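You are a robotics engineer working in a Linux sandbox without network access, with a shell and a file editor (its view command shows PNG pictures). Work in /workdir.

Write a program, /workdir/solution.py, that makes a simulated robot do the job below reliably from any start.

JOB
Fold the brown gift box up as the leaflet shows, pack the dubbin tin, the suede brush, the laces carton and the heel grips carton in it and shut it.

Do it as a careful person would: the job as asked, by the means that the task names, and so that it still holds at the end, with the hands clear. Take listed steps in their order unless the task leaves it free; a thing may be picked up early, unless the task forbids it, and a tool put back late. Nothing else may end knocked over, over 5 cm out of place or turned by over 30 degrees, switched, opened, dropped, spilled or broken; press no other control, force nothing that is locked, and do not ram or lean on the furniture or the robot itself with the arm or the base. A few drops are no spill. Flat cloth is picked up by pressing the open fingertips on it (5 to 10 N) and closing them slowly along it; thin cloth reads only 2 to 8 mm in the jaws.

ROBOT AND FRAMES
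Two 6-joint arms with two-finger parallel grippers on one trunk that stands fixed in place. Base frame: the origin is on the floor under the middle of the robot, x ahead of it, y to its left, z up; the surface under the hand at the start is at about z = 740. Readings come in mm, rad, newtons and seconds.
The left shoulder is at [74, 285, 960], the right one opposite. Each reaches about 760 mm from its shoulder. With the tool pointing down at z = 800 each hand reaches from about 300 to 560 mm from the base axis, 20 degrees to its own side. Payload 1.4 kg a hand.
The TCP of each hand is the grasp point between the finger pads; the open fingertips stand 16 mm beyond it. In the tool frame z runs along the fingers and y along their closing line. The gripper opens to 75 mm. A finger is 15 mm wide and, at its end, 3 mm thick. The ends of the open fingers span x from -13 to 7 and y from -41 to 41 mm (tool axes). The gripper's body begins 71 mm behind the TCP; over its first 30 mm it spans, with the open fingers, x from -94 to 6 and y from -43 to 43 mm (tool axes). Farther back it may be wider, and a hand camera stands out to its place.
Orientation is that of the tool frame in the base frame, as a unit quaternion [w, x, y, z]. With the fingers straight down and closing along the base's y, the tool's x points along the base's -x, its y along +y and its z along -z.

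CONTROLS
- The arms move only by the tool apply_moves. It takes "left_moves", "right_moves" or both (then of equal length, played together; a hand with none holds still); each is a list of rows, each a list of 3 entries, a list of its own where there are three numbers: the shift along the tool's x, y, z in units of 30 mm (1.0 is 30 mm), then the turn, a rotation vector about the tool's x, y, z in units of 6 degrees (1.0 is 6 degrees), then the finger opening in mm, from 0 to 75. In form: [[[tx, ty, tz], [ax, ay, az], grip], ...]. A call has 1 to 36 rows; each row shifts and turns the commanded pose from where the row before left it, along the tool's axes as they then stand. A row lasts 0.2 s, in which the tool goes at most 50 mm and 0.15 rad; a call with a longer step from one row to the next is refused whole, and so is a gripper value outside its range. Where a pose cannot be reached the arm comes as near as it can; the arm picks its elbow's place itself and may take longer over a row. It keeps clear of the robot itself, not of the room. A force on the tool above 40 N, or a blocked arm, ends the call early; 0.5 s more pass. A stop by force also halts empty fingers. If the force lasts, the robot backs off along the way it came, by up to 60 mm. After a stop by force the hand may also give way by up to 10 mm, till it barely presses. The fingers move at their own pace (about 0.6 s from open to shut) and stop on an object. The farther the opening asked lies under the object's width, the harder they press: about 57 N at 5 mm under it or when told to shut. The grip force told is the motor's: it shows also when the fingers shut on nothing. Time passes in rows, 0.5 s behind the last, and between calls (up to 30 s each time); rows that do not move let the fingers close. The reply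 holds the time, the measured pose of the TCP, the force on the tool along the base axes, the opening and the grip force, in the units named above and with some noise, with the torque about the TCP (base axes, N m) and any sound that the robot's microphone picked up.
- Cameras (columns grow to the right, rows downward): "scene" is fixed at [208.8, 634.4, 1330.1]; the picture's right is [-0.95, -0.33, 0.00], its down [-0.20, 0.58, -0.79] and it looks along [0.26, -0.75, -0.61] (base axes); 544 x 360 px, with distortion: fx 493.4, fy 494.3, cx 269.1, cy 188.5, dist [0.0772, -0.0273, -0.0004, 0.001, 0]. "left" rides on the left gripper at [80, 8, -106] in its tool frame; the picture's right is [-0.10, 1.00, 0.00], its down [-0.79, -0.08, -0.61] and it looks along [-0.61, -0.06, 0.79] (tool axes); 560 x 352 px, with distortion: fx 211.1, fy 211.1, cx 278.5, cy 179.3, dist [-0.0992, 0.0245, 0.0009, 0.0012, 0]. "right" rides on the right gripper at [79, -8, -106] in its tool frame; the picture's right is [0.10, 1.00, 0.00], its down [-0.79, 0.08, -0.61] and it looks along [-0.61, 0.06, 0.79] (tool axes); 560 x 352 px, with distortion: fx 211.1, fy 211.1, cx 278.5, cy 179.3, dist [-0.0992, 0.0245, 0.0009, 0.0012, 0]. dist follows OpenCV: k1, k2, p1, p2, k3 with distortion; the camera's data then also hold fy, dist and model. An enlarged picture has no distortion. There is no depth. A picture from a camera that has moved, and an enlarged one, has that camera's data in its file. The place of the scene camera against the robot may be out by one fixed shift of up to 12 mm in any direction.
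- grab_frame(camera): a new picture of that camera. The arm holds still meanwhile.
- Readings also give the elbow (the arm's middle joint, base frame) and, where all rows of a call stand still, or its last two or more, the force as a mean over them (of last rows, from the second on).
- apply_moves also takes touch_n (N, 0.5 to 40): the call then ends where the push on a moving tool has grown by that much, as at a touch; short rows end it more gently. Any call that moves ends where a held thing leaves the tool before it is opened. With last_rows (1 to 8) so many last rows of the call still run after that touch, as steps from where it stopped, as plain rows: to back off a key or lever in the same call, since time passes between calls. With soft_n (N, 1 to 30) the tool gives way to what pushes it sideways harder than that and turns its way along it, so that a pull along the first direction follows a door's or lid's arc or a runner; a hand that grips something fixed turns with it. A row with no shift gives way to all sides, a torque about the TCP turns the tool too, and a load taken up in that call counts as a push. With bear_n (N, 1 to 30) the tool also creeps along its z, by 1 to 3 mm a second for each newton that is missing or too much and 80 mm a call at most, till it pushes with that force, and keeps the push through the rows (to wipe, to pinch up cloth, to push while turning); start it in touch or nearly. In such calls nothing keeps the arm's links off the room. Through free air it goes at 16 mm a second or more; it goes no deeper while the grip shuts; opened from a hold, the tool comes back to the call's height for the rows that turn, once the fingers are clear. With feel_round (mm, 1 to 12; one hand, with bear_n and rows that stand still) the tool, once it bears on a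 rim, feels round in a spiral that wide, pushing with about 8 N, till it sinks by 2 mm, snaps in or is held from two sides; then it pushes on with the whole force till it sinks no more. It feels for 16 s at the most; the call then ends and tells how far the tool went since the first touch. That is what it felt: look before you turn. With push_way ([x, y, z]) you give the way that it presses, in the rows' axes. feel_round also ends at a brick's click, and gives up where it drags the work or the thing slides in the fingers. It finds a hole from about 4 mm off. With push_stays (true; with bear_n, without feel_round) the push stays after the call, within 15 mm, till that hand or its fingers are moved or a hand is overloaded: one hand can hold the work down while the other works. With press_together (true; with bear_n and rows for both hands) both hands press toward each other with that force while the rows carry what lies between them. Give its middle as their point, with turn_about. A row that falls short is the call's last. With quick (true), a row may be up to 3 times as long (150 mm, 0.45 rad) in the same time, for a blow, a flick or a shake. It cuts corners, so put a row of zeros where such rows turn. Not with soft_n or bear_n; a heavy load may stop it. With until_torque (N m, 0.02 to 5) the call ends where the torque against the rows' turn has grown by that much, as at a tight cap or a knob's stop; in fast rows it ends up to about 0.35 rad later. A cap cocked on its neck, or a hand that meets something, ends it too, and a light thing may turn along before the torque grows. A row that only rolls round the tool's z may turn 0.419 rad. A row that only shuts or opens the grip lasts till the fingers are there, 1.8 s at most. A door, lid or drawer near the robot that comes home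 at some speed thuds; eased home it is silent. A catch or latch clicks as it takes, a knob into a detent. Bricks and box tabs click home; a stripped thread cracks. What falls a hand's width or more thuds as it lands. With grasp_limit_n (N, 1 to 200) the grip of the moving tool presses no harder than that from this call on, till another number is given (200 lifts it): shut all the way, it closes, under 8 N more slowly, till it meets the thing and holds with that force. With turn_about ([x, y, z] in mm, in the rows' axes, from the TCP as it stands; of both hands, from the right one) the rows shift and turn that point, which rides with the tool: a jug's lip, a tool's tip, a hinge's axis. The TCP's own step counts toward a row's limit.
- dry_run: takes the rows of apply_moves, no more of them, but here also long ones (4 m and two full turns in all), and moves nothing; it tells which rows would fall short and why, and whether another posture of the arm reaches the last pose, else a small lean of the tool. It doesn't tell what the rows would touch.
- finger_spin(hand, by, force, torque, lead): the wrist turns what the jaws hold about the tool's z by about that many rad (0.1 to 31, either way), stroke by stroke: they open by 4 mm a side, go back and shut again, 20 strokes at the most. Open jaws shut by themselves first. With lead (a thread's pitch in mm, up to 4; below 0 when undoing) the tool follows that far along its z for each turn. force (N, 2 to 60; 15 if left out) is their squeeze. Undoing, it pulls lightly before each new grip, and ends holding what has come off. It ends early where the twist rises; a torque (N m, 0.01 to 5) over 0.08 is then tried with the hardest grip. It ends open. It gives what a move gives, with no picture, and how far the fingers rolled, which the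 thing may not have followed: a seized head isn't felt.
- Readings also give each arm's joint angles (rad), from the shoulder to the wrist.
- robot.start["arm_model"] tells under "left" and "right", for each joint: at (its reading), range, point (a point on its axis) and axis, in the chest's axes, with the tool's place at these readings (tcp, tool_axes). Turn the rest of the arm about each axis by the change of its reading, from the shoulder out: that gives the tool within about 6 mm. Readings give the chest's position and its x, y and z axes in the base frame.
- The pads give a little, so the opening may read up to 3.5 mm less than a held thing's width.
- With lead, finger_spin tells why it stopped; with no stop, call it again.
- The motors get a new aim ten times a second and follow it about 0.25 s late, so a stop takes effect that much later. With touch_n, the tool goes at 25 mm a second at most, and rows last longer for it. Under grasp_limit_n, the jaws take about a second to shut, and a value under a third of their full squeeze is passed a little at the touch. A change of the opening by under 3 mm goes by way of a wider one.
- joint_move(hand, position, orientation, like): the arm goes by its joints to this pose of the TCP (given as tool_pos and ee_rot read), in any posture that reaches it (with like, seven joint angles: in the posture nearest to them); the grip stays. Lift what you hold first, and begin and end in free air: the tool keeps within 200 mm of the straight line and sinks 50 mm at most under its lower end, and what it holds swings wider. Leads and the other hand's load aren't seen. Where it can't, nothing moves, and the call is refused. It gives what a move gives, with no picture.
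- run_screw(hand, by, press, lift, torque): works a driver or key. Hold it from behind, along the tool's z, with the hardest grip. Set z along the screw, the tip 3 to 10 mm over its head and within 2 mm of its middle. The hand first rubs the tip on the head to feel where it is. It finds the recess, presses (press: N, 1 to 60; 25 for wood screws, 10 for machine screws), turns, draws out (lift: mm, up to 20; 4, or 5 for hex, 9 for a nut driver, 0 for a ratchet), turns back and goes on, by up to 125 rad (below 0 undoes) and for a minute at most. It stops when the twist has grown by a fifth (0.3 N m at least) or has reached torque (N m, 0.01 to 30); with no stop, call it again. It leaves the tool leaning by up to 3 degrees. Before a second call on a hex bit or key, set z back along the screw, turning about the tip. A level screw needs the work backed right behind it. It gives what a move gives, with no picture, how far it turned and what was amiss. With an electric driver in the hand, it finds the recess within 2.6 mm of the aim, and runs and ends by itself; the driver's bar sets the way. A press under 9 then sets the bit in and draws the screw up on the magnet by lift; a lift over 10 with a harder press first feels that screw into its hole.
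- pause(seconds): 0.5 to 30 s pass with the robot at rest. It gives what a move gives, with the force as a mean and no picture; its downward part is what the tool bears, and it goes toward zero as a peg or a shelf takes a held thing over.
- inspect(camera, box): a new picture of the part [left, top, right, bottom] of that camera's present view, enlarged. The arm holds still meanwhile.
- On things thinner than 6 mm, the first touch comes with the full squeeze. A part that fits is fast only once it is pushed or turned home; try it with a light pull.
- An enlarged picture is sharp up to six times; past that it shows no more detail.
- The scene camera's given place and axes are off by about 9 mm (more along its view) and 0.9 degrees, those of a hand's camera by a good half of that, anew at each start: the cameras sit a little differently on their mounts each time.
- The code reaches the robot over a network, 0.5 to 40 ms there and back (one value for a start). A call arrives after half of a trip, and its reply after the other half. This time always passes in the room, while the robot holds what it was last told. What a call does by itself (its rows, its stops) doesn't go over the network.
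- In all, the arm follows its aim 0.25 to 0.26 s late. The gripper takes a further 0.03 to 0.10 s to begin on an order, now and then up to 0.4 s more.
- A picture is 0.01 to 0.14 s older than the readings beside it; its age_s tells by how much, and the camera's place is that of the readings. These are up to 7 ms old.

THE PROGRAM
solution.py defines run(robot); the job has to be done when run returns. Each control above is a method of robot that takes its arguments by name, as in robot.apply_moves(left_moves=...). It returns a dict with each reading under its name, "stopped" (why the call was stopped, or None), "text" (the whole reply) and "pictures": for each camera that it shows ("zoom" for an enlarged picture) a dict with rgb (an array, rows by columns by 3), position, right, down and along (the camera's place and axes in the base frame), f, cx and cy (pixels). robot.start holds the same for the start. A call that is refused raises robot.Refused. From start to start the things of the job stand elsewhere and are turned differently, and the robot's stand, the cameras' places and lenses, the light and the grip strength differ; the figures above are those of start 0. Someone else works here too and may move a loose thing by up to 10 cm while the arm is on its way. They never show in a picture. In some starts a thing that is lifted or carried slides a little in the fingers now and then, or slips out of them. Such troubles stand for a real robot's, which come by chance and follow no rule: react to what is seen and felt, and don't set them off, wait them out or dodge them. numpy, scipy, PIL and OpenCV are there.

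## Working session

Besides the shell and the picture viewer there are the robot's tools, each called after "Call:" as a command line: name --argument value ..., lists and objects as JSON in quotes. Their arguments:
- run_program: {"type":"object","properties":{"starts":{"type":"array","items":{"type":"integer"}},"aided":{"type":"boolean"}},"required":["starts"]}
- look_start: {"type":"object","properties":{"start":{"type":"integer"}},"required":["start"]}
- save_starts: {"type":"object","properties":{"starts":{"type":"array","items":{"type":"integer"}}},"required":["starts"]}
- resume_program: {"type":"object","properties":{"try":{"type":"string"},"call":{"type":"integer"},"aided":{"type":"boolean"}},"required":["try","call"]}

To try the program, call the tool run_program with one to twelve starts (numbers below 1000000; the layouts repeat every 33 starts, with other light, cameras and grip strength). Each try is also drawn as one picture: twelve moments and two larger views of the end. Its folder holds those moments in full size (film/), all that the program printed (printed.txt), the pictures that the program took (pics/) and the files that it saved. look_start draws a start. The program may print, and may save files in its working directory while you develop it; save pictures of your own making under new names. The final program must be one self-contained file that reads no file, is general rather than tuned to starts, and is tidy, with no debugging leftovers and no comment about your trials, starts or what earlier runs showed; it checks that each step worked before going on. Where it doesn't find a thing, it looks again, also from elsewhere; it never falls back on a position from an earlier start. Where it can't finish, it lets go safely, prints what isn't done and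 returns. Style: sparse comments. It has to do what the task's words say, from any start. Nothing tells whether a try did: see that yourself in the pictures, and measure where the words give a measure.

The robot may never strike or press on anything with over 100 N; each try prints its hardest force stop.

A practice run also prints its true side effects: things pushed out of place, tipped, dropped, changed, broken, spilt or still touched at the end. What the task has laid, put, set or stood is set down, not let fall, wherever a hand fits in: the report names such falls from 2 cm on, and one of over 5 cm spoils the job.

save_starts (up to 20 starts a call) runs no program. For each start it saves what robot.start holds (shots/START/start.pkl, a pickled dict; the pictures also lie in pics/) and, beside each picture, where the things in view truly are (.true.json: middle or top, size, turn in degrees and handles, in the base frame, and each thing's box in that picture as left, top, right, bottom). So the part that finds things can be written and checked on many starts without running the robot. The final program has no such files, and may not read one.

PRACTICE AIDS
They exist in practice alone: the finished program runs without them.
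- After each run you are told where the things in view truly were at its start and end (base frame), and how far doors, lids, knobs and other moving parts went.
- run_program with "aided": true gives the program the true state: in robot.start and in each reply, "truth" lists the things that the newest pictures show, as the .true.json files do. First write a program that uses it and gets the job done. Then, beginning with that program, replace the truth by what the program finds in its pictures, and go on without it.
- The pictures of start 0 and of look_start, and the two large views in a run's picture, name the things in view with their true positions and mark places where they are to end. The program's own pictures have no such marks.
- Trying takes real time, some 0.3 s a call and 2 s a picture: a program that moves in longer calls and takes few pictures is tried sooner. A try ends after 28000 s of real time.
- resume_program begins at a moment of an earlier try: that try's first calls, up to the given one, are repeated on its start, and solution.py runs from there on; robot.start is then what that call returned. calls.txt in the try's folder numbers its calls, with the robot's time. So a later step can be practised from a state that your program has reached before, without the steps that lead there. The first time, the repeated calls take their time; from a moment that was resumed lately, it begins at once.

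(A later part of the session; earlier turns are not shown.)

```bash
cd /workdir; for s in 173 165; do echo == $s; awk '/CKPT fold-left-back-ear/{f=1} /CKPT roll/{f=0} f' runs/084_start$s/dev.txt | grep -vE "outcomes|cpu|most|search" | cut -c1-210 | head -52; done
```

```text
== 173
CKPT fold-left-back-ear-in call 332
way rim 11.0 left 1 0 [-110.5  -18.     1.5]
335 look left ok q=0.45 n=241 d[16, -12]-2 box[416, 22, 742]y264t0 Rfe=84 Lfe=82 Rs=84 Ls=83 Rbe=85 Lbe=83
   measure rim 0 -> 0 12.1 5.4
337 look left ok q=0.39 n=200 d[16, -12]-2 box[416, 22, 742]y264t0 Rfe=84 Lfe=82 Rs=84 Ls=83 Rbe=85 Lbe=83
   rest 0 foot 21 slant -2.0 span 0.6 outward -1.9 9.6
   bite 61.6 0.0
347 look left ok q=0.42 n=229 d[16, -12]-2 box[416, 23, 742]y264t0 iw=1 wt=1 Rfe=84 Lfe=82 Rs=84 Ls=83 Rbe=85 Lbe=82
   measure rim 4 -> 6 10.4 1.5
349 look left ok q=0.42 n=211 d[16, -12]-2 box[416, 23, 742]y264t0 iw=1 wt=1 Rfe=84 Lfe=82 Rs=84 Ls=83 Rbe=85 Lbe=82
   rest 4 foot 21 slant -2.7 span -1.0 outward 0.2 7.8
   bite 63.4 16.4
356 tipped at [-98.8 -17.6  -0.4] err [-9.4  0.4 -3.4] F [-3.2 -4.  24.8] w 50.0 6.4 box[416, 25, 742]y264t0 iw=14 wt=28 Rfe=84 Lfe=82 Rs=84 Ls=83 Rbe=85 Lbe=82
360 look left ok q=0.44 n=221 d[16, -12]-2 box[416, 24, 742]y264t0 iw=1 wt=11 Rfe=84 Lfe=82 Rs=84 Ls=83 Rbe=85
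   measure rim 10 -> 9 15.8 12.7
way front left 8.2 {'flip': 1, 'lean': 0} [45.  0.  3.] [-0.6  0.  -0.8]
362 look left ok q=0.47 n=240 d[16, -12]-2 box[416, 24, 742]y264t0 iw=1 wt=11 Lfe=82 Rfe=84 Ls=83 Rs=84
366 look left ok q=0.40 n=187 d[16, -13]-2 box[416, 25, 741]y264t0 iw=1 wt=11 Rbe=85 Lbe=82 Lfe=82 Rs=84 Rfe=84 Ls=83
372 swept at [-29.   -1.4  64.9] err [11.6 -1.4 -0.3] F [ -6.1 -10.4   4.8] w 32.0 0.1 box[416, 25, 741]y264t0 iw=14 wt=48 fw=92 Rbe=85 Lbe=82 Lfe=98 Rfe=100 Rs=83
375 look left ok q=0.46 n=207 d[15, -13]-2 box[416, 25, 741]y264t0 iw=4 Rbe=85 Lbe=82 wt=26 Rs=82 fw=51 Ls=81 Rfe=85
381 upright at [-47.4  -0.7  50.2] err [-4.9 -0.7 -8.3] F [-6.8  6.5  4.5] w 40.0 0.4 box[416, 25, 741]y264t0 wt=54 fw=95 iw=8 Rbe=85 Lbe=82 Lfe=121 Rfe=130 Rs=81
384 pressed at [-47.6  -3.   43.5] err [-5.4 -3.   2. ] F [-4.3  2.2 29.4] w 29.5 2.3 box[416, 25, 741]y264t0 wt=65 iw=9 fw=95 Rbe=85 Lbe=82 Lfe=124 Rfe=126 Rs=79
386 pressed at [-46.4  -1.4  43.3] err [-7.9 -1.4  1.8] F [-6.2 -3.9 27.5] w 33.1 2.1 box[416, 25, 741]y264t0 wt=66 iw=9 fw=95 Rbe=85 Lbe=82 Lfe=126 Rfe=127 Rs=79
388 pressed at [-46.3  -0.9  44.2] err [-12.5  -0.9   2.7] F [-7.  -4.8 28. ] w 38.2 2.2 box[416, 25, 741]y264t0 wt=68 iw=9 fw=95 Rbe=85 Lbe=82 Rfe=128 Lfe=127 Rs=80
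396 upright at [-38.   -1.9  58.3] err [ 4.5 -1.9 -0.2] F [-8.5  8.8  1.3] w 40.3 0.9 box[417, 25, 741]y264t0 wt=54 iw=6 fw=92 Rbe=85 Rfe=105 Lbe=82 Lfe=104 Rs=82 Ls=82
399 pressed at [-45.6  -2.3   5.5] err [ -3.3  -2.3 -36. ] F [ 3.9  4.3 15.1] w 29.2 0.2 box[417, 25, 741]y264t0 fw=90 iw=56 wt=98 Rfe=91 Rbe=85 Lfe=91 Lbe=82 Rs=92 Ls=92
401 tuck at [-40.4  -3.9  -0.7] err [ 2.1 -3.9 -7.2] F [-4.1 -4.5 22. ] w 27.7 1.9 box[417, 26, 741]y264t0 iw=56 fw=90 wt=98 Rfe=90 Rbe=85 Lfe=90 Lbe=82 Rs=92 Ls=92
405 squeezed at [-65.6  -1.4   2.1] err [-1.6 -1.4 -9.4] F [ 5.8 11.6  0. ] w 8.6 42.2 box[417, 26, 741]y264t0 fw=90 iw=110 wt=70 Rfe=90 Rbe=85 Lfe=90 Lbe=82 Rs=88 Ls=88
407 dragged at [-66.3  -1.8   1.6] err [-2.3 -1.8 -2.9] F [ 1.4  0.8 11.7] w 8.6 42.0 box[417, 26, 741]y264t0 fw=90 iw=110 wt=71 Rfe=90 Rbe=85 Lfe=90 Lbe=82 Rs=88 Ls=88
410 look left ok q=0.44 n=181 d[14, -14]-2 !Ls~82 box[417, 27, 741]y264t0 iw=62 wt=54 fw=56 Rbe=85 Lbe=82 Lfe=85 Rfe=85 Rs=86 Ls=86
way front left 7.4 {'flip': 1, 'lean': -10} [45.  0.  3.] [-0.6  0.  -0.8]
412 look left ok q=0.43 n=231 d[14, -14]-2 !Ls~82 box[417, 27, 741]y264t0 Rbe=85 wt=54 Lbe=82 iw=62 fw=56 Rs=86 Ls=86 Rfe=85
416 look left ok q=0.42 n=223 d[14, -14]-2 !Ls~82 box[417, 27, 741]y264t0 Lbe=82 wt=54 Rbe=85 iw=62 fw=56 Ls=86 Rfe=85 Rs=86
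421 upright at [-40.4 -15.6  60.6] err [2.1 2.4 2.1] F [-10.5   9.5   0.2] w 40.3 1.8 box[417, 27, 741]y264t0 wt=53 iw=60 fw=91 Rfe=95 Lbe=82 Rbe=85 Lfe=95 Rs=85
424 pressed at [-46.4 -16.9   8.6] err [ -4.1   1.1 -32.9] F [ 2.8  3.1 17.4] w 28.8 0.0 box[417, 27, 741]y264t0 fw=88 iw=87 wt=70 Rfe=89 Lbe=82 Rbe=85 Lfe=89 Rs=87
426 tuck at [-42.  -17.3   2.5] err [ 0.5  0.7 -4. ] F [-6.  -6.6 23. ] w 27.7 0.1 box[417, 27, 741]y264t0 iw=85 fw=88 wt=69 Rfe=89 Lbe=82 Rbe=85 Lfe=89 Rs=88
430 squeezed at [-67.  -16.7   5.2] err [-3.   1.3 -6.3] F [ 2.6  3.1 -3.1] w 8.6 35.8 box[417, 28, 741]y264t0 fw=90 iw=110 wt=70 Rfe=90 Lbe=82 Rbe=85 Lfe=90 Rs=88
432 dragged at [-67.3 -16.    3.9] err [-3.3  2.  -0.6] F [ 2.4  1.2 12.8] w 8.6 35.2 box[417, 28, 741]y264t0 fw=90 iw=108 wt=72 Rfe=90 Lbe=82 Rbe=85 Lfe=90 Rs=88
TROUBLE 432 Trouble('the left hand cannot reach') ['fold_front_wall2198', 'fold_front2170', 'roll_front2153']
433 trouble at [-67.3 -16.    3.9] err [-3.3  2.  -0.6] F [ 2.4  1.2 12.8] w 8.6 35.2 box[417, 28, 741]y264t0 fw=90 iw=108 wt=72 Rfe=90 Lbe=82 Rbe=85 Lfe=90 Rs=88
437 look left ok q=0.48 n=176 d[12, -14]-2 !wt~84 !iw~96 box[418, 28, 741]y264t0 fw=90 iw=104 wt=74 Rfe=90 Lfe=90 Rs=88 Rbe=85 Lbe=82 Ls=88
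way rim 10.0 left -1 0 [-61.3   0.    1.5]
440 look left BAD q=0.04 n=171 d[59, -53]+86 !wt~84 !iw~96 !bw~0 box[371, 67, 825]y176t11 fw=90 iw=106 wt=75 Rfe=90 Lfe=90 Rs=88 Ls=88 Rbe=85 bw=-11 Lbe=82
TROUBLE 440 Lost('the box does not look as it should') ['fold_front_wall2200', 'seat2179', 'look1767']
441 trouble at [-62.9  11.9  87.7] err [-1.6 11.9 -3.8] F [ 5.1 10.1 -1.4] w 8.3 59.1 box[372, 69, 824]y174t10 fw=90 iw=106 wt=75 Rfe=90 Lfe=90 Rs=88 Ls=88 Rbe=85 bw=-11 Lbe=82
TROUBLE 463 Trouble('the box is not to be seen') ['recover2469', 'find_box1757']
464 trouble at [-158.6  -11.9  155.6] err [-2.3 -4.1  1.6] F [ -2.2 -12.1  -2.5] w 74.9 0.1 box[382, 63, 742]y175t0 Rs=88 wt=75 Rbe=85 iw=103 fw=90 Rw=1
way rim 9.0 left -1 10 [-61.3   0.    1.5]
471 look left BAD q=0.11 n=221 d[48, -49]+87 !wt~84 !iw~96 box[382, 63, 742]y175t0 wt=75 iw=103 fw=90 Rfe=90 Rs=88 Rbe=85 Ls=88 Lbe=82 lid=-1
TROUBLE 471 Lost('the box does not look as it should') ['fold_front_wall2200', 'seat2179', 'look1767']
472 trouble at [-59.5   1.5  89.7] err [ 1.8  1.5 -1.8] F [-0.9  1.3  2.7] w 0.0 40.6 box[382, 63, 742]y175t0 wt=75 iw=103 fw=90 Rfe=90 Rs=88 Rbe=85 Ls=88 Lbe=82 lid=-1
TROUBLE 494 Trouble('the box is not to be seen') ['recover2469', 'find_box1757']
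== 165
CKPT fold-left-back-ear-in call 251
way rim 11.0 left 1 0 [-110.5  -18.     1.5]
254 look left ok q=0.46 n=241 d[-3, 8]+2 box[410, 4, 742]y258t0 Rfe=84 Lfe=82 Rs=84 Ls=84 Rbe=85 Lbe=83
   measure rim 0 -> 3 16.6 7.7
256 look left ok q=0.46 n=180 d[-3, 8]+2 box[410, 4, 742]y258t0 Rfe=84 Lfe=82 Rs=84 Ls=84 Rbe=85 Lbe=83
   rest 0 foot 21 slant -2.0 span 1.1 outward -0.7 9.1
   bite 61.7 0.0
266 look left ok q=0.47 n=222 d[-2, 7]+2 box[410, 6, 742]y258t0 wt=1 Rfe=84 Lfe=82 Rs=84 Ls=84 Rbe=85 Lbe=83
   measure rim 4 -> 6 19.1 8.9
268 look left ok q=0.43 n=203 d[-2, 7]+2 box[410, 6, 742]y258t0 wt=1 Rfe=84 Lfe=82 Rs=84 Ls=84 Rbe=85 Lbe=83
   rest 4 foot 21 slant -2.4 span -5.9 outward -0.2 7.0
   bite 52.7 0.1
278 look left ok q=0.50 n=207 d[-2, 7]+1 box[411, 7, 742]y259t0 iw=1 wt=1 Rfe=84 Lfe=82 Rs=84 Ls=84 Rbe=85 Lbe=83
   measure rim 4 -> 6 18.9 7.5
280 look left ok q=0.45 n=203 d[-2, 7]+1 box[411, 7, 742]y259t0 iw=1 wt=1 Rfe=84 Lfe=82 Rs=84 Ls=84 Rbe=85 Lbe=83
   rest 4 foot 21 slant -2.6 span -9.7 outward 2.6 6.1
   bite 51.6 12.2
289 tipped at [-105.2  -19.9   -7.3] err [ -8.6  -1.9 -10.3] F [-5.9 -5.2 22. ] w 42.5 13.4 box[411, 7, 742]y258t0 iw=27 wt=12 Rfe=83 Lfe=82 Rs=84 Ls=84 Lbe=83
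293 look left ok q=0.49 n=201 d[-2, 8]+2 !wt~9 !iw~0 box[411, 6, 742]y258t0 iw=12 wt=1 Rfe=83 Lfe=82 Rs=84 Ls=84 Rbe=85
   measure rim 9 -> 6 21.3 12.6
way front left 8.6 {'flip': 1, 'lean': 0} [45.  0.  3.] [-0.6  0.  -0.8]
295 look left ok q=0.48 n=221 d[-2, 9]+2 !wt~8 !iw~0 box[411, 6, 742]y258t0 iw=12 wt=1 Lfe=82 Rfe=83 Ls=84 Rs=84 Lbe=83
299 look left ok q=0.42 n=165 d[-2, 8]+2 !wt~7 !iw~0 box[411, 7, 741]y258t0 iw=12 wt=1 Rbe=85 Lbe=83 Lfe=82 Rfe=83 Rs=84 Ls=84
305 swept at [-27.3   0.6  68. ] err [13.3  0.6  2.8] F [-5.2 -8.5  4.5] w 31.8 0.4 box[411, 7, 741]y258t0 iw=34 wt=23 fw=92 Rbe=85 Lbe=83 Lfe=99 Rfe=101 Rs=82 Ls=82
308 look left ok q=0.48 n=184 d[-2, 9]+2 !wt~26 !iw~2 box[411, 7, 741]y258t0 iw=17 Rbe=85 Lbe=83 wt=11 Rs=82 Ls=82 fw=52 Rfe=84
313 upright at [-46.8  -1.   53.4] err [-4.3 -1.  -5.1] F [-8.6  7.5  2.9] w 39.7 0.1 box[411, 7, 741]y258t0 wt=24 fw=96 iw=26 Rbe=85 Lbe=83 Lfe=124 Rfe=138 Rs=81 Ls=78
316 pressed at [-43.1  -2.2  39. ] err [-0.9 -2.2 -2.5] F [-1.5  2.4 25.6] w 30.0 3.3 box[411, 7, 741]y258t0 wt=45 iw=29 fw=98 Rbe=85 Lbe=83 Lfe=131 Rfe=134 Rs=74 Ls=75
318 pressed at [-42.3  -0.5  40. ] err [-3.8 -0.5 -1.5] F [-3.4 -1.1 24.1] w 33.5 3.4 box[411, 7, 741]y258t0 wt=46 iw=29 fw=98 Rbe=85 Lbe=83 Lfe=132 Rfe=133 Rs=75 Ls=75
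320 pressed at [-42.1  -0.4  40. ] err [-8.3 -0.4 -1.5] F [-4.7 -4.5 25.4] w 38.9 2.6 box[411, 7, 741]y258t0 wt=48 iw=28 fw=98 Rbe=85 Lbe=83 Rfe=134 Lfe=133 Rs=75 Ls=76
327 upright at [-36.4  -2.6  60.9] err [ 6.1 -2.6  2.4] F [-10.6   6.    1.3] w 39.8 0.1 box[411, 7, 741]y258t0 wt=32 iw=23 fw=92 Rfe=99 Rbe=85 Lbe=83 Lfe=99 Rs=77 Ls=77
330 pressed at [-39.4  -1.8  36.6] err [ 2.9 -1.8 -4.9] F [-1.3 -0.1 24.4] w 29.2 3.0 box[411, 7, 741]y258t0 wt=44 iw=54 fw=92 Rbe=85 Rfe=102 Lbe=83 Lfe=102 Rs=82 Ls=82
332 pressed at [-39.8  -1.7  33.6] err [-1.3 -1.7 -7.9] F [-2.1 -3.6 23.3] w 33.6 2.8 box[411, 7, 741]y258t0 wt=44 iw=62 fw=92 Rfe=100 Rbe=85 Lbe=83 Lfe=100 Rs=84 Ls=84
334 pressed at [-43.7  -3.3   3. ] err [ -9.9  -3.3 -38.5] F [ 1.1 -0.8 13.4] w 37.6 0.1 box[411, 7, 741]y258t0 fw=88 iw=79 wt=78 Rfe=89 Lfe=89 Rbe=85 Lbe=83 Rs=88 Ls=88
336 tuck at [-45.3  -4.7  -6.2] err [ -2.8  -4.7 -12.7] F [-5.5 -4.9 20.3] w 27.7 0.1 box[411, 8, 741]y259t0 fw=88 iw=86 wt=79 Rfe=89 Lfe=89 Rbe=85 Lbe=83 Rs=88 Ls=88
340 squeezed at [-64.6  -2.4   1.3] err [ -0.6  -2.4 -10.2] F [ 4.2  5.6 -0.3] w 8.6 33.9 box[412, 8, 741]y258t0 fw=90 iw=111 wt=69 Rfe=90 Lfe=90 Rbe=84 Lbe=83 Rs=88 Ls=88
342 dragged at [-65.1  -2.6  -2.7] err [-1.1 -2.6 -7.2] F [ 0.4 -4.5 10.3] w 8.6 32.9 box[412, 8, 741]y258t0 fw=90 iw=111 wt=69 Rfe=90 Lfe=90 Rbe=84 Lbe=83 Rs=88 Ls=88
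345 look left ok q=0.48 n=165 d[-3, 8]+2 !wt~53 !iw~59 box[412, 9, 741]y258t0 iw=64 wt=46 fw=57 Lbe=83 Rbe=84 Rfe=84 Lfe=84 Ls=84 Rs=84
way front left 7.6 {'flip': 1, 'lean': 10} [45.  0.  3.] [-0.6  0.  -0.8]
347 look left ok q=0.49 n=178 d[-3, 10]+1 !wt~53 !iw~56 box[412, 9, 741]y258t0 wt=46 Rbe=84 Lbe=83 iw=64 fw=57 Rs=84 Ls=84 Rfe=84 Lfe=84
351 look left ok q=0.45 n=167 d[-3, 10]+1 !wt~53 !iw~56 box[412, 9, 741]y258t0 Lbe=83 wt=46 Rbe=84 iw=64 fw=57 Ls=84 Rs=84 Lfe=84
357 upright at [-34.8  -6.1  53.3] err [ 7.7 -6.1 -5.2] F [-8.3  7.6  0. ] w 40.6 0.6 box[412, 9, 741]y258t0 wt=44 iw=64 fw=91 Lbe=83 Rfe=95 Lfe=95 Rbe=84 Ls=83
   STOP 359 stopped in row 4 (left hand): the force on the tool passed its limit at 40 
361 pressed at [-47.5 -15.7   4.3] err [ -5.3 -15.7 -37.2] F [ 2.6  4.9 14.5] w 28.7 0.0 box[412, 10, 741]y258t0 fw=89 iw=102 wt=60 Rfe=89 Lbe=83 Rbe=84 Lfe=89 Ls=87 Rs=87
363 tuck at [-42.1 -16.8  -2.8] err [  0.4 -16.8  -9.3] F [-4.1 -3.  23.9] w 26.6 0.1 box[412, 10, 741]y258t0 fw=88 iw=99 wt=62 Rfe=89 Lbe=83 Rbe=84 Lfe=89 Rs=87 Ls=87
367 squeezed at [-63.9 -11.8   3.3] err [  0.1 -11.8  -8.2] F [ 3.7  8.  -0.4] w 8.8 31.2 box[412, 11, 741]y258t0 fw=90 iw=111 wt=69 Rfe=90 Lbe=83 Lfe=90 Rbe=84 Ls=88 Rs=88
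369 dragged at [-64.2 -12.5  -0.2] err [ -0.2 -12.5  -4.7] F [ 0.6 -3.1 13.6] w 8.8 31.0 box[412, 11, 741]y258t0 fw=90 iw=111 wt=69 Rfe=90 Lbe=83 Lfe=90 Rbe=84 Ls=88 Rs=88
372 look left ok q=0.45 n=145 d[-2, 8]+1 !wt~53 !iw~60 box[412, 11, 741]y258t0 iw=66 wt=46 fw=57 Lbe=83 Rbe=84 Rfe=84 Lfe=84 Ls=84 Rs=84
way front left 7.4 {'flip': 1, 'lean': -10} [45.  0.  3.] [-0.6  0.  -0.8]
375 look left ok q=0.50 n=228 d[-3, 10]+2 !wt~53 !iw~57 box[412, 11, 741]y258t0 Lbe=83 Rbe=84 wt=46 iw=66 fw=57 Ls=84 Rs=84 Rfe=84
380 look left ok q=0.43 n=219 d[-3, 10]+2 !wt~54 !iw~56 box[412, 11, 741]y258t0 Lbe=83 wt=46 Rbe=84 iw=66 fw=57 Ls=84 Rfe=84 Rs=84
385 upright at [-36.  -19.2  55.6] err [ 6.5 -1.2 -2.9] F [-9.1  9.3 -0.7] w 40.3 1.3 box[412, 11, 741]y258t0 wt=44 iw=65 fw=91 Rfe=95 Lbe=83 Rbe=84 Lfe=95 Rs=83 Ls=83
   STOP 386 stopped in row 8 (left hand): the held thing left the tool; the commanded p
```

```bash
cd /workdir; for d in runs/084_* runs/083_*; do echo "== $d"; grep -E " (squeezed|dragged|seated) at" $d/dev.txt | sed -E 's/box\[[^]]*\]y[0-9]*t[0-9]*//; s/ (R|L)(fe|be|s)=[0-9]*//g' | grep -E "dragged|seated" | cut -c1-130 | head -7; done 2>/dev/null | head -120
```

```text
== runs/084_start164
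349 dragged at [-66.5  -0.2  -1.5] err [-2.5 -0.2 -6. ] F [ 0.9  0.6 10.2] w 8.6 35.8  fw=90 iw=108 wt=72
361 seated at [-54.5  -3.9  35.2] err [  6.8  -3.9 -11.3] F [ 1.2  1.9 23.1] w 0.0 45.9  wt=93 iw=86 fw=90 heard: click, click
== runs/084_start165
342 dragged at [-65.1  -2.6  -2.7] err [-1.1 -2.6 -7.2] F [ 0.4 -4.5 10.3] w 8.6 32.9  fw=90 iw=111 wt=69
369 dragged at [-64.2 -12.5  -0.2] err [ -0.2 -12.5  -4.7] F [ 0.6 -3.1 13.6] w 8.8 31.0  fw=90 iw=111 wt=69
397 dragged at [-64.3 -14.8   0.6] err [-0.3  3.2 -3.9] F [ 4.2  7.3 11. ] w 8.6 36.8  fw=90 iw=112 wt=68
425 dragged at [-65.1 -22.1  -0.3] err [ -1.1 -22.1  -4.8] F [ 0.5 -4.5 15.9] w 8.6 37.5  fw=90 iw=112 wt=68
451 dragged at [-67.2  -5.7   0.8] err [-3.2 -5.7 -3.7] F [ 0.1 -4.9 11.1] w 8.6 33.1  fw=90 iw=112 wt=68
477 dragged at [-66.2 -14.8   0.6] err [-2.2  3.2 -3.9] F [ 1.2 -1.2 12.8] w 8.8 26.8  fw=90 iw=114 wt=66
509 dragged at [-64.8 -15.4   0.4] err [ -0.8 -15.4  -4.1] F [ 0.2 -1.9 14.7] w 8.8 37.1  fw=90 iw=114 wt=66
== runs/084_start167
428 dragged at [-65.4  -8.7   2.7] err [-1.4 -8.7 -1.8] F [-0.1 -2.2 14. ] w 8.9 15.7  fw=90 iw=105 wt=75
442 seated at [-58.5  -4.5  39.4] err [ 2.8 -4.5 -7.1] F [-1.6 -2.3 25.7] w 0.0 41.4  wt=93 iw=86 fw=90
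== runs/084_start170
626 dragged at [-65.5  -2.6  -2.2] err [-1.5 -2.6 -6.7] F [ 0.2 -0.8 10.8] w 8.8 24.6  fw=90 iw=108 wt=72
638 seated at [-61.9  -4.   36.9] err [-0.6 -4.  -9.6] F [ 1.5  1.1 24.3] w 0.0 38.4  wt=90 iw=89 fw=90 heard: click, click
== runs/084_start171
420 dragged at [-66.   -4.3   1.2] err [-2.  -4.3 -3.3] F [ 0.5 -0.4 10.9] w 9.1 13.4  fw=90 iw=100 wt=80 heard: click, click
432 seated at [-60.8  -4.2  42.4] err [ 0.5 -4.2 -4.1] F [-2.2 -3.1 24.9] w 0.0 38.8  wt=90 iw=89 fw=90
== runs/084_start173
407 dragged at [-66.3  -1.8   1.6] err [-2.3 -1.8 -2.9] F [ 1.4  0.8 11.7] w 8.6 42.0  fw=90 iw=110 wt=71
432 dragged at [-67.3 -16.    3.9] err [-3.3  2.  -0.6] F [ 2.4  1.2 12.8] w 8.6 35.2  fw=90 iw=108 wt=72
== runs/084_start178
363 dragged at [-64.7  -3.8   0.6] err [-0.7 -3.8 -3.9] F [-1.2 -4.4 11.1] w 9.0 14.5  fw=90 iw=101 wt=80 heard: click, click
375 seated at [-56.7  -3.8  40.3] err [ 4.6 -3.8 -6.2] F [-1.1 -0.5 24. ] w 0.0 43.6  wt=92 iw=87 fw=90
== runs/084_start179
432 dragged at [-68.6  -1.3   0.1] err [-4.6 -1.3 -4.4] F [ 1.2  2.2 12. ] w 8.9 21.8  fw=90 iw=107 wt=73
444 seated at [-60.8  -4.1  39.1] err [ 0.5 -4.1 -7.4] F [ 0.5  0.4 26.1] w 0.0 43.8  wt=91 iw=88 fw=90 heard: click, click
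== runs/084_start184
429 dragged at [-66.3 -12.8   3.6] err [ -2.3 -12.8  -0.9] F [-1.4 -4.4 13. ] w 8.6 35.5  fw=90 iw=110 wt=71
441 seated at [-55.5  -4.3  40. ] err [ 5.8 -4.3 -6.5] F [ 1.3  4.5 25.2] w 0.0 40.8  wt=93 iw=86 fw=90 heard: click, click
== runs/084_start190
423 dragged at [-66.2  -3.4  -0.4] err [-2.2 -3.4 -4.9] F [ 2.   1.5 11.5] w 9.0 14.3  fw=90 iw=102 wt=78
435 seated at [-59.7  -0.5  40.2] err [ 1.6 -0.5 -6.3] F [ 0.2 -0.5 24.7] w 0.0 37.7  wt=91 iw=88 fw=90 heard: click, click
== runs/084_start191
378 dragged at [-66.5   2.8   1.8] err [-2.5  2.8 -2.7] F [ 0.6 -1.6 12.7] w 9.1 14.0  fw=90 iw=101 wt=80
391 seated at [-60.8  -0.5  40.6] err [ 0.5 -0.5 -5.9] F [ 1.2 -0.5 25.4] w 0.0 36.2  wt=90 iw=89 fw=90 heard: click, click
== runs/084_start194
426 dragged at [-67.6  -5.3   0.1] err [-3.6 -5.3 -4.4] F [-0.3 -3.8 11.4] w 8.5 35.4  fw=90 iw=113 wt=67
452 dragged at [-68.6 -19.4   2.5] err [-4.6 -1.4 -2. ] F [ 1.7  2.5 12.3] w 8.8 33.7  fw=90 iw=109 wt=71
464 seated at [-63.5  -6.6  38.5] err [-2.2 -6.6 -8. ] F [ 2.3  2.7 26.3] w 0.0 34.8  wt=90 iw=88 fw=90 heard: click, click
== runs/083_start131
343 dragged at [-66.5  -2.4   0.5] err [-2.5 -2.4 -4. ] F [-2.7 -7.  10.9] w 8.6 33.8  fw=90 iw=108 wt=72
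355 seated at [-54.3  -5.9  35.9] err [  7.   -5.9 -10.6] F [ 0.4  2.4 23.2] w 0.0 45.8  wt=92 iw=87 fw=90
== runs/083_start132
316 dragged at [-64.8  -1.6  -2. ] err [-0.8 -1.6 -6.5] F [ 0.6 -2.8 10.3] w 8.5 39.9  fw=90 iw=108 wt=72 bw=1
328 seated at [-57.8  -5.2  36.6] err [ 3.5 -5.2 -9.9] F [-0.7  0.1 25.8] w 0.0 43.1  wt=92 iw=87 fw=89 heard: click, click
== runs/083_start133
371 dragged at [-67.4   0.7  -0.3] err [-3.4  0.7 -4.8] F [ 0.7 -1.2 12.2] w 9.2 13.8  fw=90 iw=101 wt=79
385 seated at [-60.5   1.1  40.3] err [ 0.8  1.1 -6.2] F [-0.3 -1.  25.8] w 0.0 36.1  wt=91 iw=88 fw=90 heard: click, click
== runs/083_start134
326 dragged at [-66.6  -7.3  -0.4] err [-2.6 -7.3 -4.9] F [ 2.8  3.1 11.7] w 8.6 26.6  fw=90 iw=107 wt=74
338 seated at [-62.7  -4.7  38.9] err [-1.4 -4.7 -7.6] F [ 2.6  3.4 25.5] w 0.0 42.4  wt=90 iw=88 fw=90 heard: click, click
== runs/083_start138
== runs/083_start143
336 dragged at [-64.7  -5.2  -0.6] err [-0.7 -5.2 -5.1] F [-1.5 -7.5 10.4] w 8.6 31.8  fw=90 iw=109 wt=71
348 seated at [-57.7  -3.4  36.6] err [ 3.6 -3.4 -9.9] F [ 0.8  1.1 24.4] w 0.0 37.8  wt=90 iw=89 fw=90 heard: click, click
== runs/083_start147
459 dragged at [-66.   -9.1   3.1] err [-2.  -9.1 -1.4] F [-0.  -3.7 13.1] w 8.7 39.1  fw=90 iw=108 wt=72
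471 seated at [-62.1  -4.1  41. ] err [-0.8 -4.1 -5.5] F [-2.1 -3.3 26.3] w 0.0 42.9  wt=91 iw=88 fw=90
== runs/083_start151
424 dragged at [-67.3 -37.2   0.1] err [ -3.3 -19.2  -4.4] F [-2.9 -7.1 14.7] w 9.0 14.2  fw=90 iw=101 wt=80 heard: click, click
436 seated at [-62.4  -5.4  42. ] err [-1.1 -5.4 -4.5] F [-0.3  0.2 25.2] w 0.0 39.2  wt=90 iw=89 fw=90
== runs/083_start158
369 dragged at [-66.    1.1  -0.2] err [-2.   1.1 -4.7] F [-0.9 -3.2  9.9] w 9.0 18.0  fw=90 iw=101 wt=80 heard: click, click
381 seated at [-60.7  -4.1  40.9] err [ 0.6 -4.1 -5.6] F [-0.   0.3 24.6] w 0.0 35.6  wt=90 iw=89 fw=90
== runs/083_start160
377 dragged at [-63.9  -4.6   4. ] err [ 0.1 -4.6 -0.5] F [-0.3 -1.7 -0.5] w 9.0 14.1  fw=90 iw=109 wt=71
404 dragged at [-65.5 -17.2   4.6] err [-1.5  0.8  0.1] F [ 3.   1.7 12.5] w 9.0 14.5  fw=90 iw=105 wt=75
416 seated at [-62.3  -5.2  40.9] err [-1.  -5.2 -5.6] F [ 2.5  3.4 26.9] w 0.0 42.2  wt=90 iw=89 fw=90 heard: click, click
```

```bash
cd /workdir; cat src/motion.py; sed -n '/^class Front/,/^class Back/p' src/moves.py
```

```text
# ---------------------------------------------------------------- motion

STIFF = vec(80, 80, 80, 10, 10, 10)                 # N m / rad
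STICK = np.radians([0.3, 1.15, 1.0, 1.5, 1.4, 1.7])  # lag of each joint behind its aim, from friction
TIP = 16.0


class Trouble(Exception):
    pass


def jacobian(hand, q, point):
    s = SIDE[hand]
    axes = (-s * EZ, EY, EY, EY, s * EX, s * EZ)
    return np.array([np.cross(F[:3, :3] @ a, point - F[:3, 3]) for F, a in zip(arm_frames(hand, q), axes)]).T


def strain(hand, q, step):
    """How far the joints' aims have to lead for the step's force, and how far the tool's would; it counts as blocked at 150."""
    if not step.force.any():
        return 0 * q, 0.0
    J = jacobian(hand, q, move_pts(step.T, step.at))
    turns = J.T @ step.force / 1000 / STIFF
    lead = np.linalg.norm(J @ turns)
    return turns * min(1, 118 / lead), lead


class Step:
    """One row: the tool's true pose, the opening, and the force that the tool is to exert at a point of it."""

    def __init__(self, T, grip, force=(0, 0, 0), at=(0, 0, TIP)):
        self.T, self.grip, self.force, self.at = T, float(grip), np.array(force, float), np.array(at, float)

    def moved(self, T):
        return Step(T @ self.T, self.grip, T[:3, :3] @ self.force, self.at)

    def slack(self, lift=0.0):
        return Step(pose(p=lift * EZ) @ self.T, self.grip, at=self.at)

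    def toward(self, other, t):
        return Step(blend(self.T, other.T, t), self.grip + t * (other.grip - self.grip),
                    self.force + t * (other.force - self.force), self.at + t * (other.at - self.at))


class Arm:
    def __init__(self, hand, reading):
        self.hand = hand
        self.offset = np.zeros(6)  # true joint angles less the read ones
        self.mount, self.mount_quality = None, 0.0
        self.update(reading)
        self.resync(75)
        self.travel = np.zeros(6)
        self.aim, self.sure = self.read.copy(), True  # the commanded pose, and whether it is known for sure

    def resync(self, grip):
        """Makes the pose that the tool has got to its goal."""
        self.q_goal, self.goal = self.q.copy(), Step(self.true(), grip)
        self.way, self.trim = np.zeros(6), np.zeros(6)

    def update(self, r):
        h = self.hand
        w, x, y, z = r[h + "_ee_rot"]
        self.q = np.array(r[h + "_joint angles"])[[0, 1, 3, 4, 5, 6]]
        self.read = pose(Rotation.from_quat([x, y, z, w]).as_matrix(), r[h + "_tool_pos"])
        self.q += joints_for(h, self.read)[0] - self.q if abs(joints_for(h, self.read)[0] - self.q).max() < 0.02 else 0
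        self.width = r[h + "_gripper_width"]
        self.force = np.array(r[h + "_ft_force"])

    def true(self):
        return arm_frames(self.hand, self.q + self.offset)[-1]

    def set_offset(self, offset):
        self.offset = offset
        self.goal = Step(arm_frames(self.hand, self.q_goal + offset)[-1], self.goal.grip, self.goal.force, self.goal.at)

    def room(self, T):
        """How far the joints stay from their limits at a true pose of the tool."""
        q, room = joints_for(self.hand, T)
        q = q - self.offset
        return min(room + 0.05, (q - LOW).min(), (HIGH - q).min())

    def aim_for(self, step):
        """The pose to command so that friction and the wanted force leave the tool at the step's pose."""
        q = joints_for(self.hand, step.T)[0] - self.offset
        self.way = np.clip(self.way + (q - self.q_goal) / math.radians(0.12), -1, 1)
        self.travel += abs(q - self.q_goal)
        self.trim *= np.exp(-abs(q - self.q_goal) / math.radians(8))
        self.q_goal, self.goal = q, step
        q = q + STICK * self.way + self.trim + strain(self.hand, q + self.offset, step)[0]
        return arm_frames(self.hand, np.clip(q, LOW + 0.01, HIGH - 0.01))[-1]


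class Rig:
    def __init__(self, robot):
        self.robot = robot
        self.arm = {h: Arm(h, robot.start) for h in HANDS}
        self.last = robot.start
        self.clicks, self.lost_at = 0, None

    def note(self, reading):
        self.last = reading
        self.clicks += str(reading.get("heard")).count("click")
        for arm in self.arm.values():
            arm.update(reading)
            if reading["stopped"]:
                arm.aim, arm.sure = arm.read.copy(), False

    def play(self, left=None, right=None, **options):
        paths = {h: p for h, p in (("left", left), ("right", right)) if p}
        count = max(len(p) for p in paths.values())
        for h, path in paths.items():
            if min(self.arm[h].room(s.T) for s in path) < -0.005:
                raise Trouble(f"the {h} hand cannot reach")
        pressing = max(np.linalg.norm(s.force) for p in paths.values() for s in p) > 15
        aims = {h: [(self.arm[h].aim_for(s), s.grip) for s in p + p[-1:] * (count - len(p))] for h, p in paths.items()}
        self.follow(aims, options, 2 * pressing)

    def follow(self, aims, options, again=0, stride=48):
        """Sends the hands through their lists of (aim, opening). Goes on where the card springs from the fingers,
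        and again times more gently where friction adds up with an intended press to a stop."""
        count = len(next(iter(aims.values())))
        both = {h: aims.get(h, [(arm.aim, arm.goal.grip)] * count) for h, arm in self.arm.items()}
        rows, origin = {h: [] for h in aims}, []
        for k in range(count):
            parts = max(math.ceil(max(d / stride, a / 8.3, 0.01)) for d, a in (gap(self.arm[h].aim, aims[h][k][0]) for h in aims))
            origin += [k] * parts
            for h in aims:
                arm, first, (aim, grip) = self.arm[h], self.arm[h].aim, aims[h][k]
                for i in range(parts):
                    T = blend(first, aim, (i + 1) / parts)
                    D, arm.aim = inv(arm.aim) @ T, T
                    rows[h].append([(D[:3, 3] / 30).round(7).tolist(), (np.degrees(logr(D[:3, :3])) / 6).round(7).tolist(), min(max(grip, 0), 75)])
        for k in range(0, len(origin), 36):
            self.note(self.robot.apply_moves(**{h + "_moves": r[k:k + 36] for h, r in rows.items()}, **options))
            why = self.last["stopped"]
            why and print("   STOP", self.robot.n, why[:75])  #dev
            slipped = why and "left the tool" in why
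            if slipped or why and "force" in why and again > 0:
                self.lost_at = {h: arm.true() for h, arm in self.arm.items()}
                row = re.search(r"row (\d+)", why)
                done = origin[min(k + (int(row.group(1)) if row else 36), len(origin) - 1)]
                return self.follow({h: a[done:] for h, a in both.items()}, options, again - (not slipped), stride if slipped else 16)
            if why:
                raise Trouble(why)
            for h, short in re.findall(r"(left|right) hand out of reach[^:]*: row ([\d, ]*\d)", self.last["text"]):
                print("   SHORT", self.robot.n, h, short, len(origin), re.findall(r"out of reach.*?\((.*)", self.last["text"])[0][:70])  #dev
                self.arm[h].sure = False
                if k + int(short.split(",")[-1]) == len(origin):
                    self.arm[h].aim = self.arm[h].read.copy()
                    raise Trouble(f"the {h} hand falls short")

    def realign(self, hand):
        """In free air: commands the aim outright where a stop has left doubt about it."""
        arm = self.arm[hand]
        if not arm.sure:
            x, y, z, w = Rotation.from_matrix(arm.aim[:3, :3]).as_quat().tolist()
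            with suppress(self.robot.Refused):
                self.note(self.robot.joint_move(hand=hand, position=arm.aim[:3, 3].tolist(), orientation=[w, x, y, z],
                                                like=self.last[hand + "_joint angles"]))
                arm.sure = not self.last["stopped"]

    def line(self, hand, *steps, speed=30.0, turn=6.0):
        """Rows from the arm's present goal through the steps."""
        out, a = [], self.arm[hand].goal
        for b in steps:
            d, ang = gap(a.T, b.T)
            n = math.ceil(max(d / speed, ang / turn, np.linalg.norm(b.force - a.force) / 4, 1))
            out += [a.toward(b, (i + 1) / n) for i in range(n)]
            a = b
        return out

    def go(self, hand, *steps, **pace):
        return self.play(**{hand: self.line(hand, *steps, **pace)})

    def grip(self, hand, width, limit):
        arm = self.arm[hand]
        arm.goal = Step(arm.goal.T, width, arm.goal.force, arm.goal.at)
        self.follow({hand: [(arm.aim, float(width))]}, {"grasp_limit_n": limit})

    def wait(self, seconds):
        self.note(self.robot.pause(seconds=seconds))
        if self.last["stopped"]:
            raise Trouble(self.last["stopped"])

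    def settle(self, hand, within=0.8, tries=3):
        """In free air: takes out what the joints have fallen short of the goal."""
        arm = self.arm[hand]
        for _ in range(tries):
            if np.linalg.norm(move_pts(arm.true(), arm.goal.at) - move_pts(arm.goal.T, arm.goal.at)) < within:
                return
            miss = arm.q_goal - arm.q
            far = abs(miss) > np.radians([0.05, 0.05, 0.05, 0.12, 0.12, 0.3])
            turned = far & (miss * arm.way < 0)
            arm.trim = np.where(turned, -(arm.trim + miss), np.where(far, arm.trim + miss, arm.trim))
            arm.way = np.where(far, np.sign(miss), arm.way)
            self.play(**{hand: [arm.goal]})
class Front(Across):
    """Raising the front wall and bending its top over, then rolling the inner wall down between the jaws."""

    def __init__(self, angles, *way):
        super().__init__("front", *way)
        self.raised, self.bend = angles["front"] > 35 and angles["rim"] > 22, angles["rim"] + 0.8 * angles["inner"]
        self.edge = polar(43, angles["front"]) + polar(45.9, angles["front"] + self.bend)
        self.start = vec(max(self.edge[0], polar(43, angles["front"])[0] + 6) + 7, max(self.edge[1] - 12, -CARD / 2))

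    def pad(self, place, force=(0, 0)):
        return self.step(place, -12, 32, 16, force)

    def lead(self, place, force=(0, 0), tilt=-20, grip=29):
        return self.step(place, tilt, grip, -grip / 2, force)

    def above(self, z):
        return self.lead((64, 60 + z)) if self.raised else self.pad(self.start + (0, z))

    def sweep(self):
        shorter = 81 - np.linalg.norm(polar(43, 0) + polar(40, max(self.bend, 10) + 15))
        rising = [self.pad(polar(r - shorter, deg), (-f, 0)) for r, deg, f in (
            (86, 12, 7.5), (82, 28, 6), (78, 45, 5), (76, 62, 4.3), (76, 78, 4.2)) if deg > heading(self.start) + 8]
        over = [self.pad(polar(6.9, 90 + deg) + (0, 43) + polar(27, 90 + deg, CARD / 2), polar(f, way))
                for deg, f, way in ((0, 5.5, 180), (20, 7, 197), (40, 7, 217), (55, 6.5, 235)) if deg > min(self.bend - 18, 50)]
        return [self.pad(self.start, (0, -2 * (self.start[1] < 0))), self.pad(self.start - (9, 0), (-8, -1.5 * (self.start[1] < 0))), *rising, *over]

    def back(self):
        return [self.pad(p) for p in ((-10, 72), (10, 76), (36, 73), (60, 73), (70, 90), (102, 90))]

    def again(self, creased=True):
        """The wall goes up by whichever fingertip meets it; then the leading one bends the rim, which presses the ears down."""
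        forces = ((-3, 0), (-5, -0.5), (-8, -2), (-10, -4), (-7, -11)) if creased else ((-2.5, 0), (-4, -0.5), (-5, -3), (-5.5, -6.5), (-4, -12))
        rising = [self.lead(place, force, -47, 40) for place, force in zip(
            ((66, 54), (38, 54), (22, 54), (7, 55), (-8, 57), (-18, 58), (-25, 57)), ((0, 0), (0, 0), (-1.5, 0), *forces))]
        return [*rising, self.lead((-25.5, 51), forces[-1], -34, 33), self.lead((-25, 44), (-2, -18))]

    def off(self):
        return [self.lead(*at) for at in (((-24, 46), (-1, -6)), ((-18, 58),), ((0, 65),), ((30, 64),), ((52, 64),))]

    def press(self, grip):
        return self.lead((2 - 0.94 * grip, 40), (-1.5, -23), grip=grip)

    def tuck(self):
        """The outer finger keeps the front wall up while the leading one draws the inner wall down."""
        return [self.lead(place, force, tilt, grip) for place, force, tilt, grip in (
            ((-25, 24), (-3, -18), -12, 28), ((-25, 14), (-4, -22), -4, 27), ((-25, 5), (-3, -24), 0, 27))]

    def astride(self, z, grip, press=0.0):
        return self.step((-3.5, z), 0, grip, 0, (0, -press))

    def sample(self):
        return [self.above(30), *([] if self.raised else self.sweep()[1::3]), *self.again()[::3], self.press(29), self.tuck()[-1]]


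class Seat(Across):
    """Pressing on the rim with the shut fingertips, their breadth across it."""

    def __init__(self, *way):
        super().__init__("front", *way)
        self.frame = self.frame @ pose(rot(EZ, 90), -6.2 * EY)

    def at(self, z, press=0.0):
        return self.step((0, z), 0, 0, 0, (0, -press))

    def sample(self):
        return [self.at(90), self.at(45, 22)]


class Back(Across):
```

```bash
cd /workdir; for d in runs/084_* runs/083_*; do grep -E " (squeezed|dragged) at" $d/dev.txt | sed -E 's/box\[[^]]*\]y[0-9]*t[0-9]*//; s/ (R|L)(fe|be|s)=[0-9]*//g; s/at \[[^]]*\] err \[[^]]*\] //' | head -2 | tr '\n' '|' | cut -c1-170; echo " ${d##*t}"; done 2>/dev/null; grep -n "def raised" -A16 src/plan.py
```

```text
347 squeezed F [ 5.2  7.6 -3.3] w 8.6 35.9  fw=90 iw=110 wt=71|349 dragged F [ 0.9  0.6 10.2] w 8.6 35.8  fw=90 iw=108 wt=72|
 164
340 squeezed F [ 4.2  5.6 -0.3] w 8.6 33.9  fw=90 iw=111 wt=69|342 dragged F [ 0.4 -4.5 10.3] w 8.6 32.9  fw=90 iw=111 wt=69|
 165
326 squeezed F [ 6.6 13.5 -2.1] w 37.7 57.5  iw=10 fw=69 wt=136|426 squeezed F [ 4.5  7.9 -2. ] w 8.5 59.8  fw=90 iw=109 wt=72|
 167
624 squeezed F [ 5.4  8.8 -1.8] w 8.7 24.3  fw=90 iw=111 wt=69|626 dragged F [ 0.2 -0.8 10.8] w 8.8 24.6  fw=90 iw=108 wt=72|
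 170
418 squeezed F [ 4.9  8.8 -0.2] w 8.3 49.7  fw=90 iw=110 wt=70|420 dragged F [ 0.5 -0.4 10.9] w 9.1 13.4  fw=90 iw=100 wt=80 heard: click, click|
 171
405 squeezed F [ 5.8 11.6  0. ] w 8.6 42.2  fw=90 iw=110 wt=70|407 dragged F [ 1.4  0.8 11.7] w 8.6 42.0  fw=90 iw=110 wt=71|
 173
361 squeezed F [5.2 8.2 0. ] w 8.3 45.4  fw=90 iw=111 wt=69|363 dragged F [-1.2 -4.4 11.1] w 9.0 14.5  fw=90 iw=101 wt=80 heard: click, click|
 178
430 squeezed F [5.1 6.8 0.3] w 8.9 21.8  fw=90 iw=110 wt=70|432 dragged F [ 1.2  2.2 12. ] w 8.9 21.8  fw=90 iw=107 wt=73|
 179
427 squeezed F [ 4.3  5.  -0.7] w 8.6 35.5  fw=90 iw=111 wt=70|429 dragged F [-1.4 -4.4 13. ] w 8.6 35.5  fw=90 iw=110 wt=71|
 184
421 squeezed F [ 4.3  9.8 -0.6] w 8.3 52.0  fw=90 iw=110 wt=70|423 dragged F [ 2.   1.5 11.5] w 9.0 14.3  fw=90 iw=102 wt=78|
 190
376 squeezed F [2.7 4.4 0.8] w 8.3 52.3  fw=90 iw=110 wt=70|378 dragged F [ 0.6 -1.6 12.7] w 9.1 14.0  fw=90 iw=101 wt=80|
 191
424 squeezed F [ 5.3 10.6 -0.6] w 8.5 35.7  fw=90 iw=113 wt=67|426 dragged F [-0.3 -3.8 11.4] w 8.5 35.4  fw=90 iw=113 wt=67|
 194
341 squeezed F [ 7.8 12.  -0.5] w 8.6 33.9  fw=90 iw=109 wt=71|343 dragged F [-2.7 -7.  10.9] w 8.6 33.8  fw=90 iw=108 wt=72|
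 131
314 squeezed F [ 1.3  0.7 -4.6] w 8.5 39.6  fw=90 iw=109 wt=71 bw=1|316 dragged F [ 0.6 -2.8 10.3] w 8.5 39.9  fw=90 iw=108 wt=72 bw=1|
 132
369 squeezed F [ 6.  12.3 -0.6] w 8.5 50.5  fw=90 iw=112 wt=69|371 dragged F [ 0.7 -1.2 12.2] w 9.2 13.8  fw=90 iw=101 wt=79|
 133
324 squeezed F [ 3.3  4.9 -4. ] w 8.6 26.4  fw=90 iw=110 wt=70|326 dragged F [ 2.8  3.1 11.7] w 8.6 26.6  fw=90 iw=107 wt=74|
 134
 138
334 squeezed F [ 3.4  5.3 -0.1] w 8.6 31.3  fw=90 iw=110 wt=70|336 dragged F [-1.5 -7.5 10.4] w 8.6 31.8  fw=90 iw=109 wt=71|
 143
457 squeezed F [ 4.1  7.  -1.4] w 8.4 38.8  fw=90 iw=110 wt=70|459 dragged F [-0.  -3.7 13.1] w 8.7 39.1  fw=90 iw=108 wt=72|
 147
422 squeezed F [ 5.3  4.8 -0.3] w 8.4 53.1  fw=90 iw=110 wt=70|424 dragged F [-2.9 -7.1 14.7] w 9.0 14.2  fw=90 iw=101 wt=80 heard: click, click|
 151
367 squeezed F [ 0.2 -1.8 -0.4] w 8.8 17.7  fw=90 iw=110 wt=70|369 dragged F [-0.9 -3.2  9.9] w 9.0 18.0  fw=90 iw=101 wt=80 heard: click, click|
 158
375 squeezed F [ 3.9  6.9 -0.6] w 8.5 54.6  fw=90 iw=110 wt=71|377 dragged F [-0.3 -1.7 -0.5] w 9.0 14.1  fw=90 iw=109 wt=71|
 160
93:def raised(hand, T, lift):
94-    """That much higher, and drawn in toward the shoulder if it has to be."""
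95-    inward = unit((vec(60, 300 * SIDE[hand], 0) - T[:3, 3]) * (1, 1, 0))
96-    for back in range(0, 80, 10):
97-        out = pose(p=lift * EZ + back * inward) @ T
98-        if joints_for(hand, out)[1] > 0.03:
99-            break
100-    return out
101-
102-
103-def by_joints(hand, a, b, degrees=5.0):
104-    qa, qb = joints_for(hand, a.T)[0], joints_for(hand, b.T)[0]
105-    n = math.ceil(max(np.degrees(abs(qb - qa) / (0.8, 1, 1, 1.4, 1.4, 1.6)).max() / degrees, 1))
106-    return [Step(arm_frames(hand, qa + (qb - qa) * (i + 1) / n)[-1], b.grip, at=b.at) for i in range(n - 1)] + [b]
107-
108-
109-def detours(hand, a, b):
```

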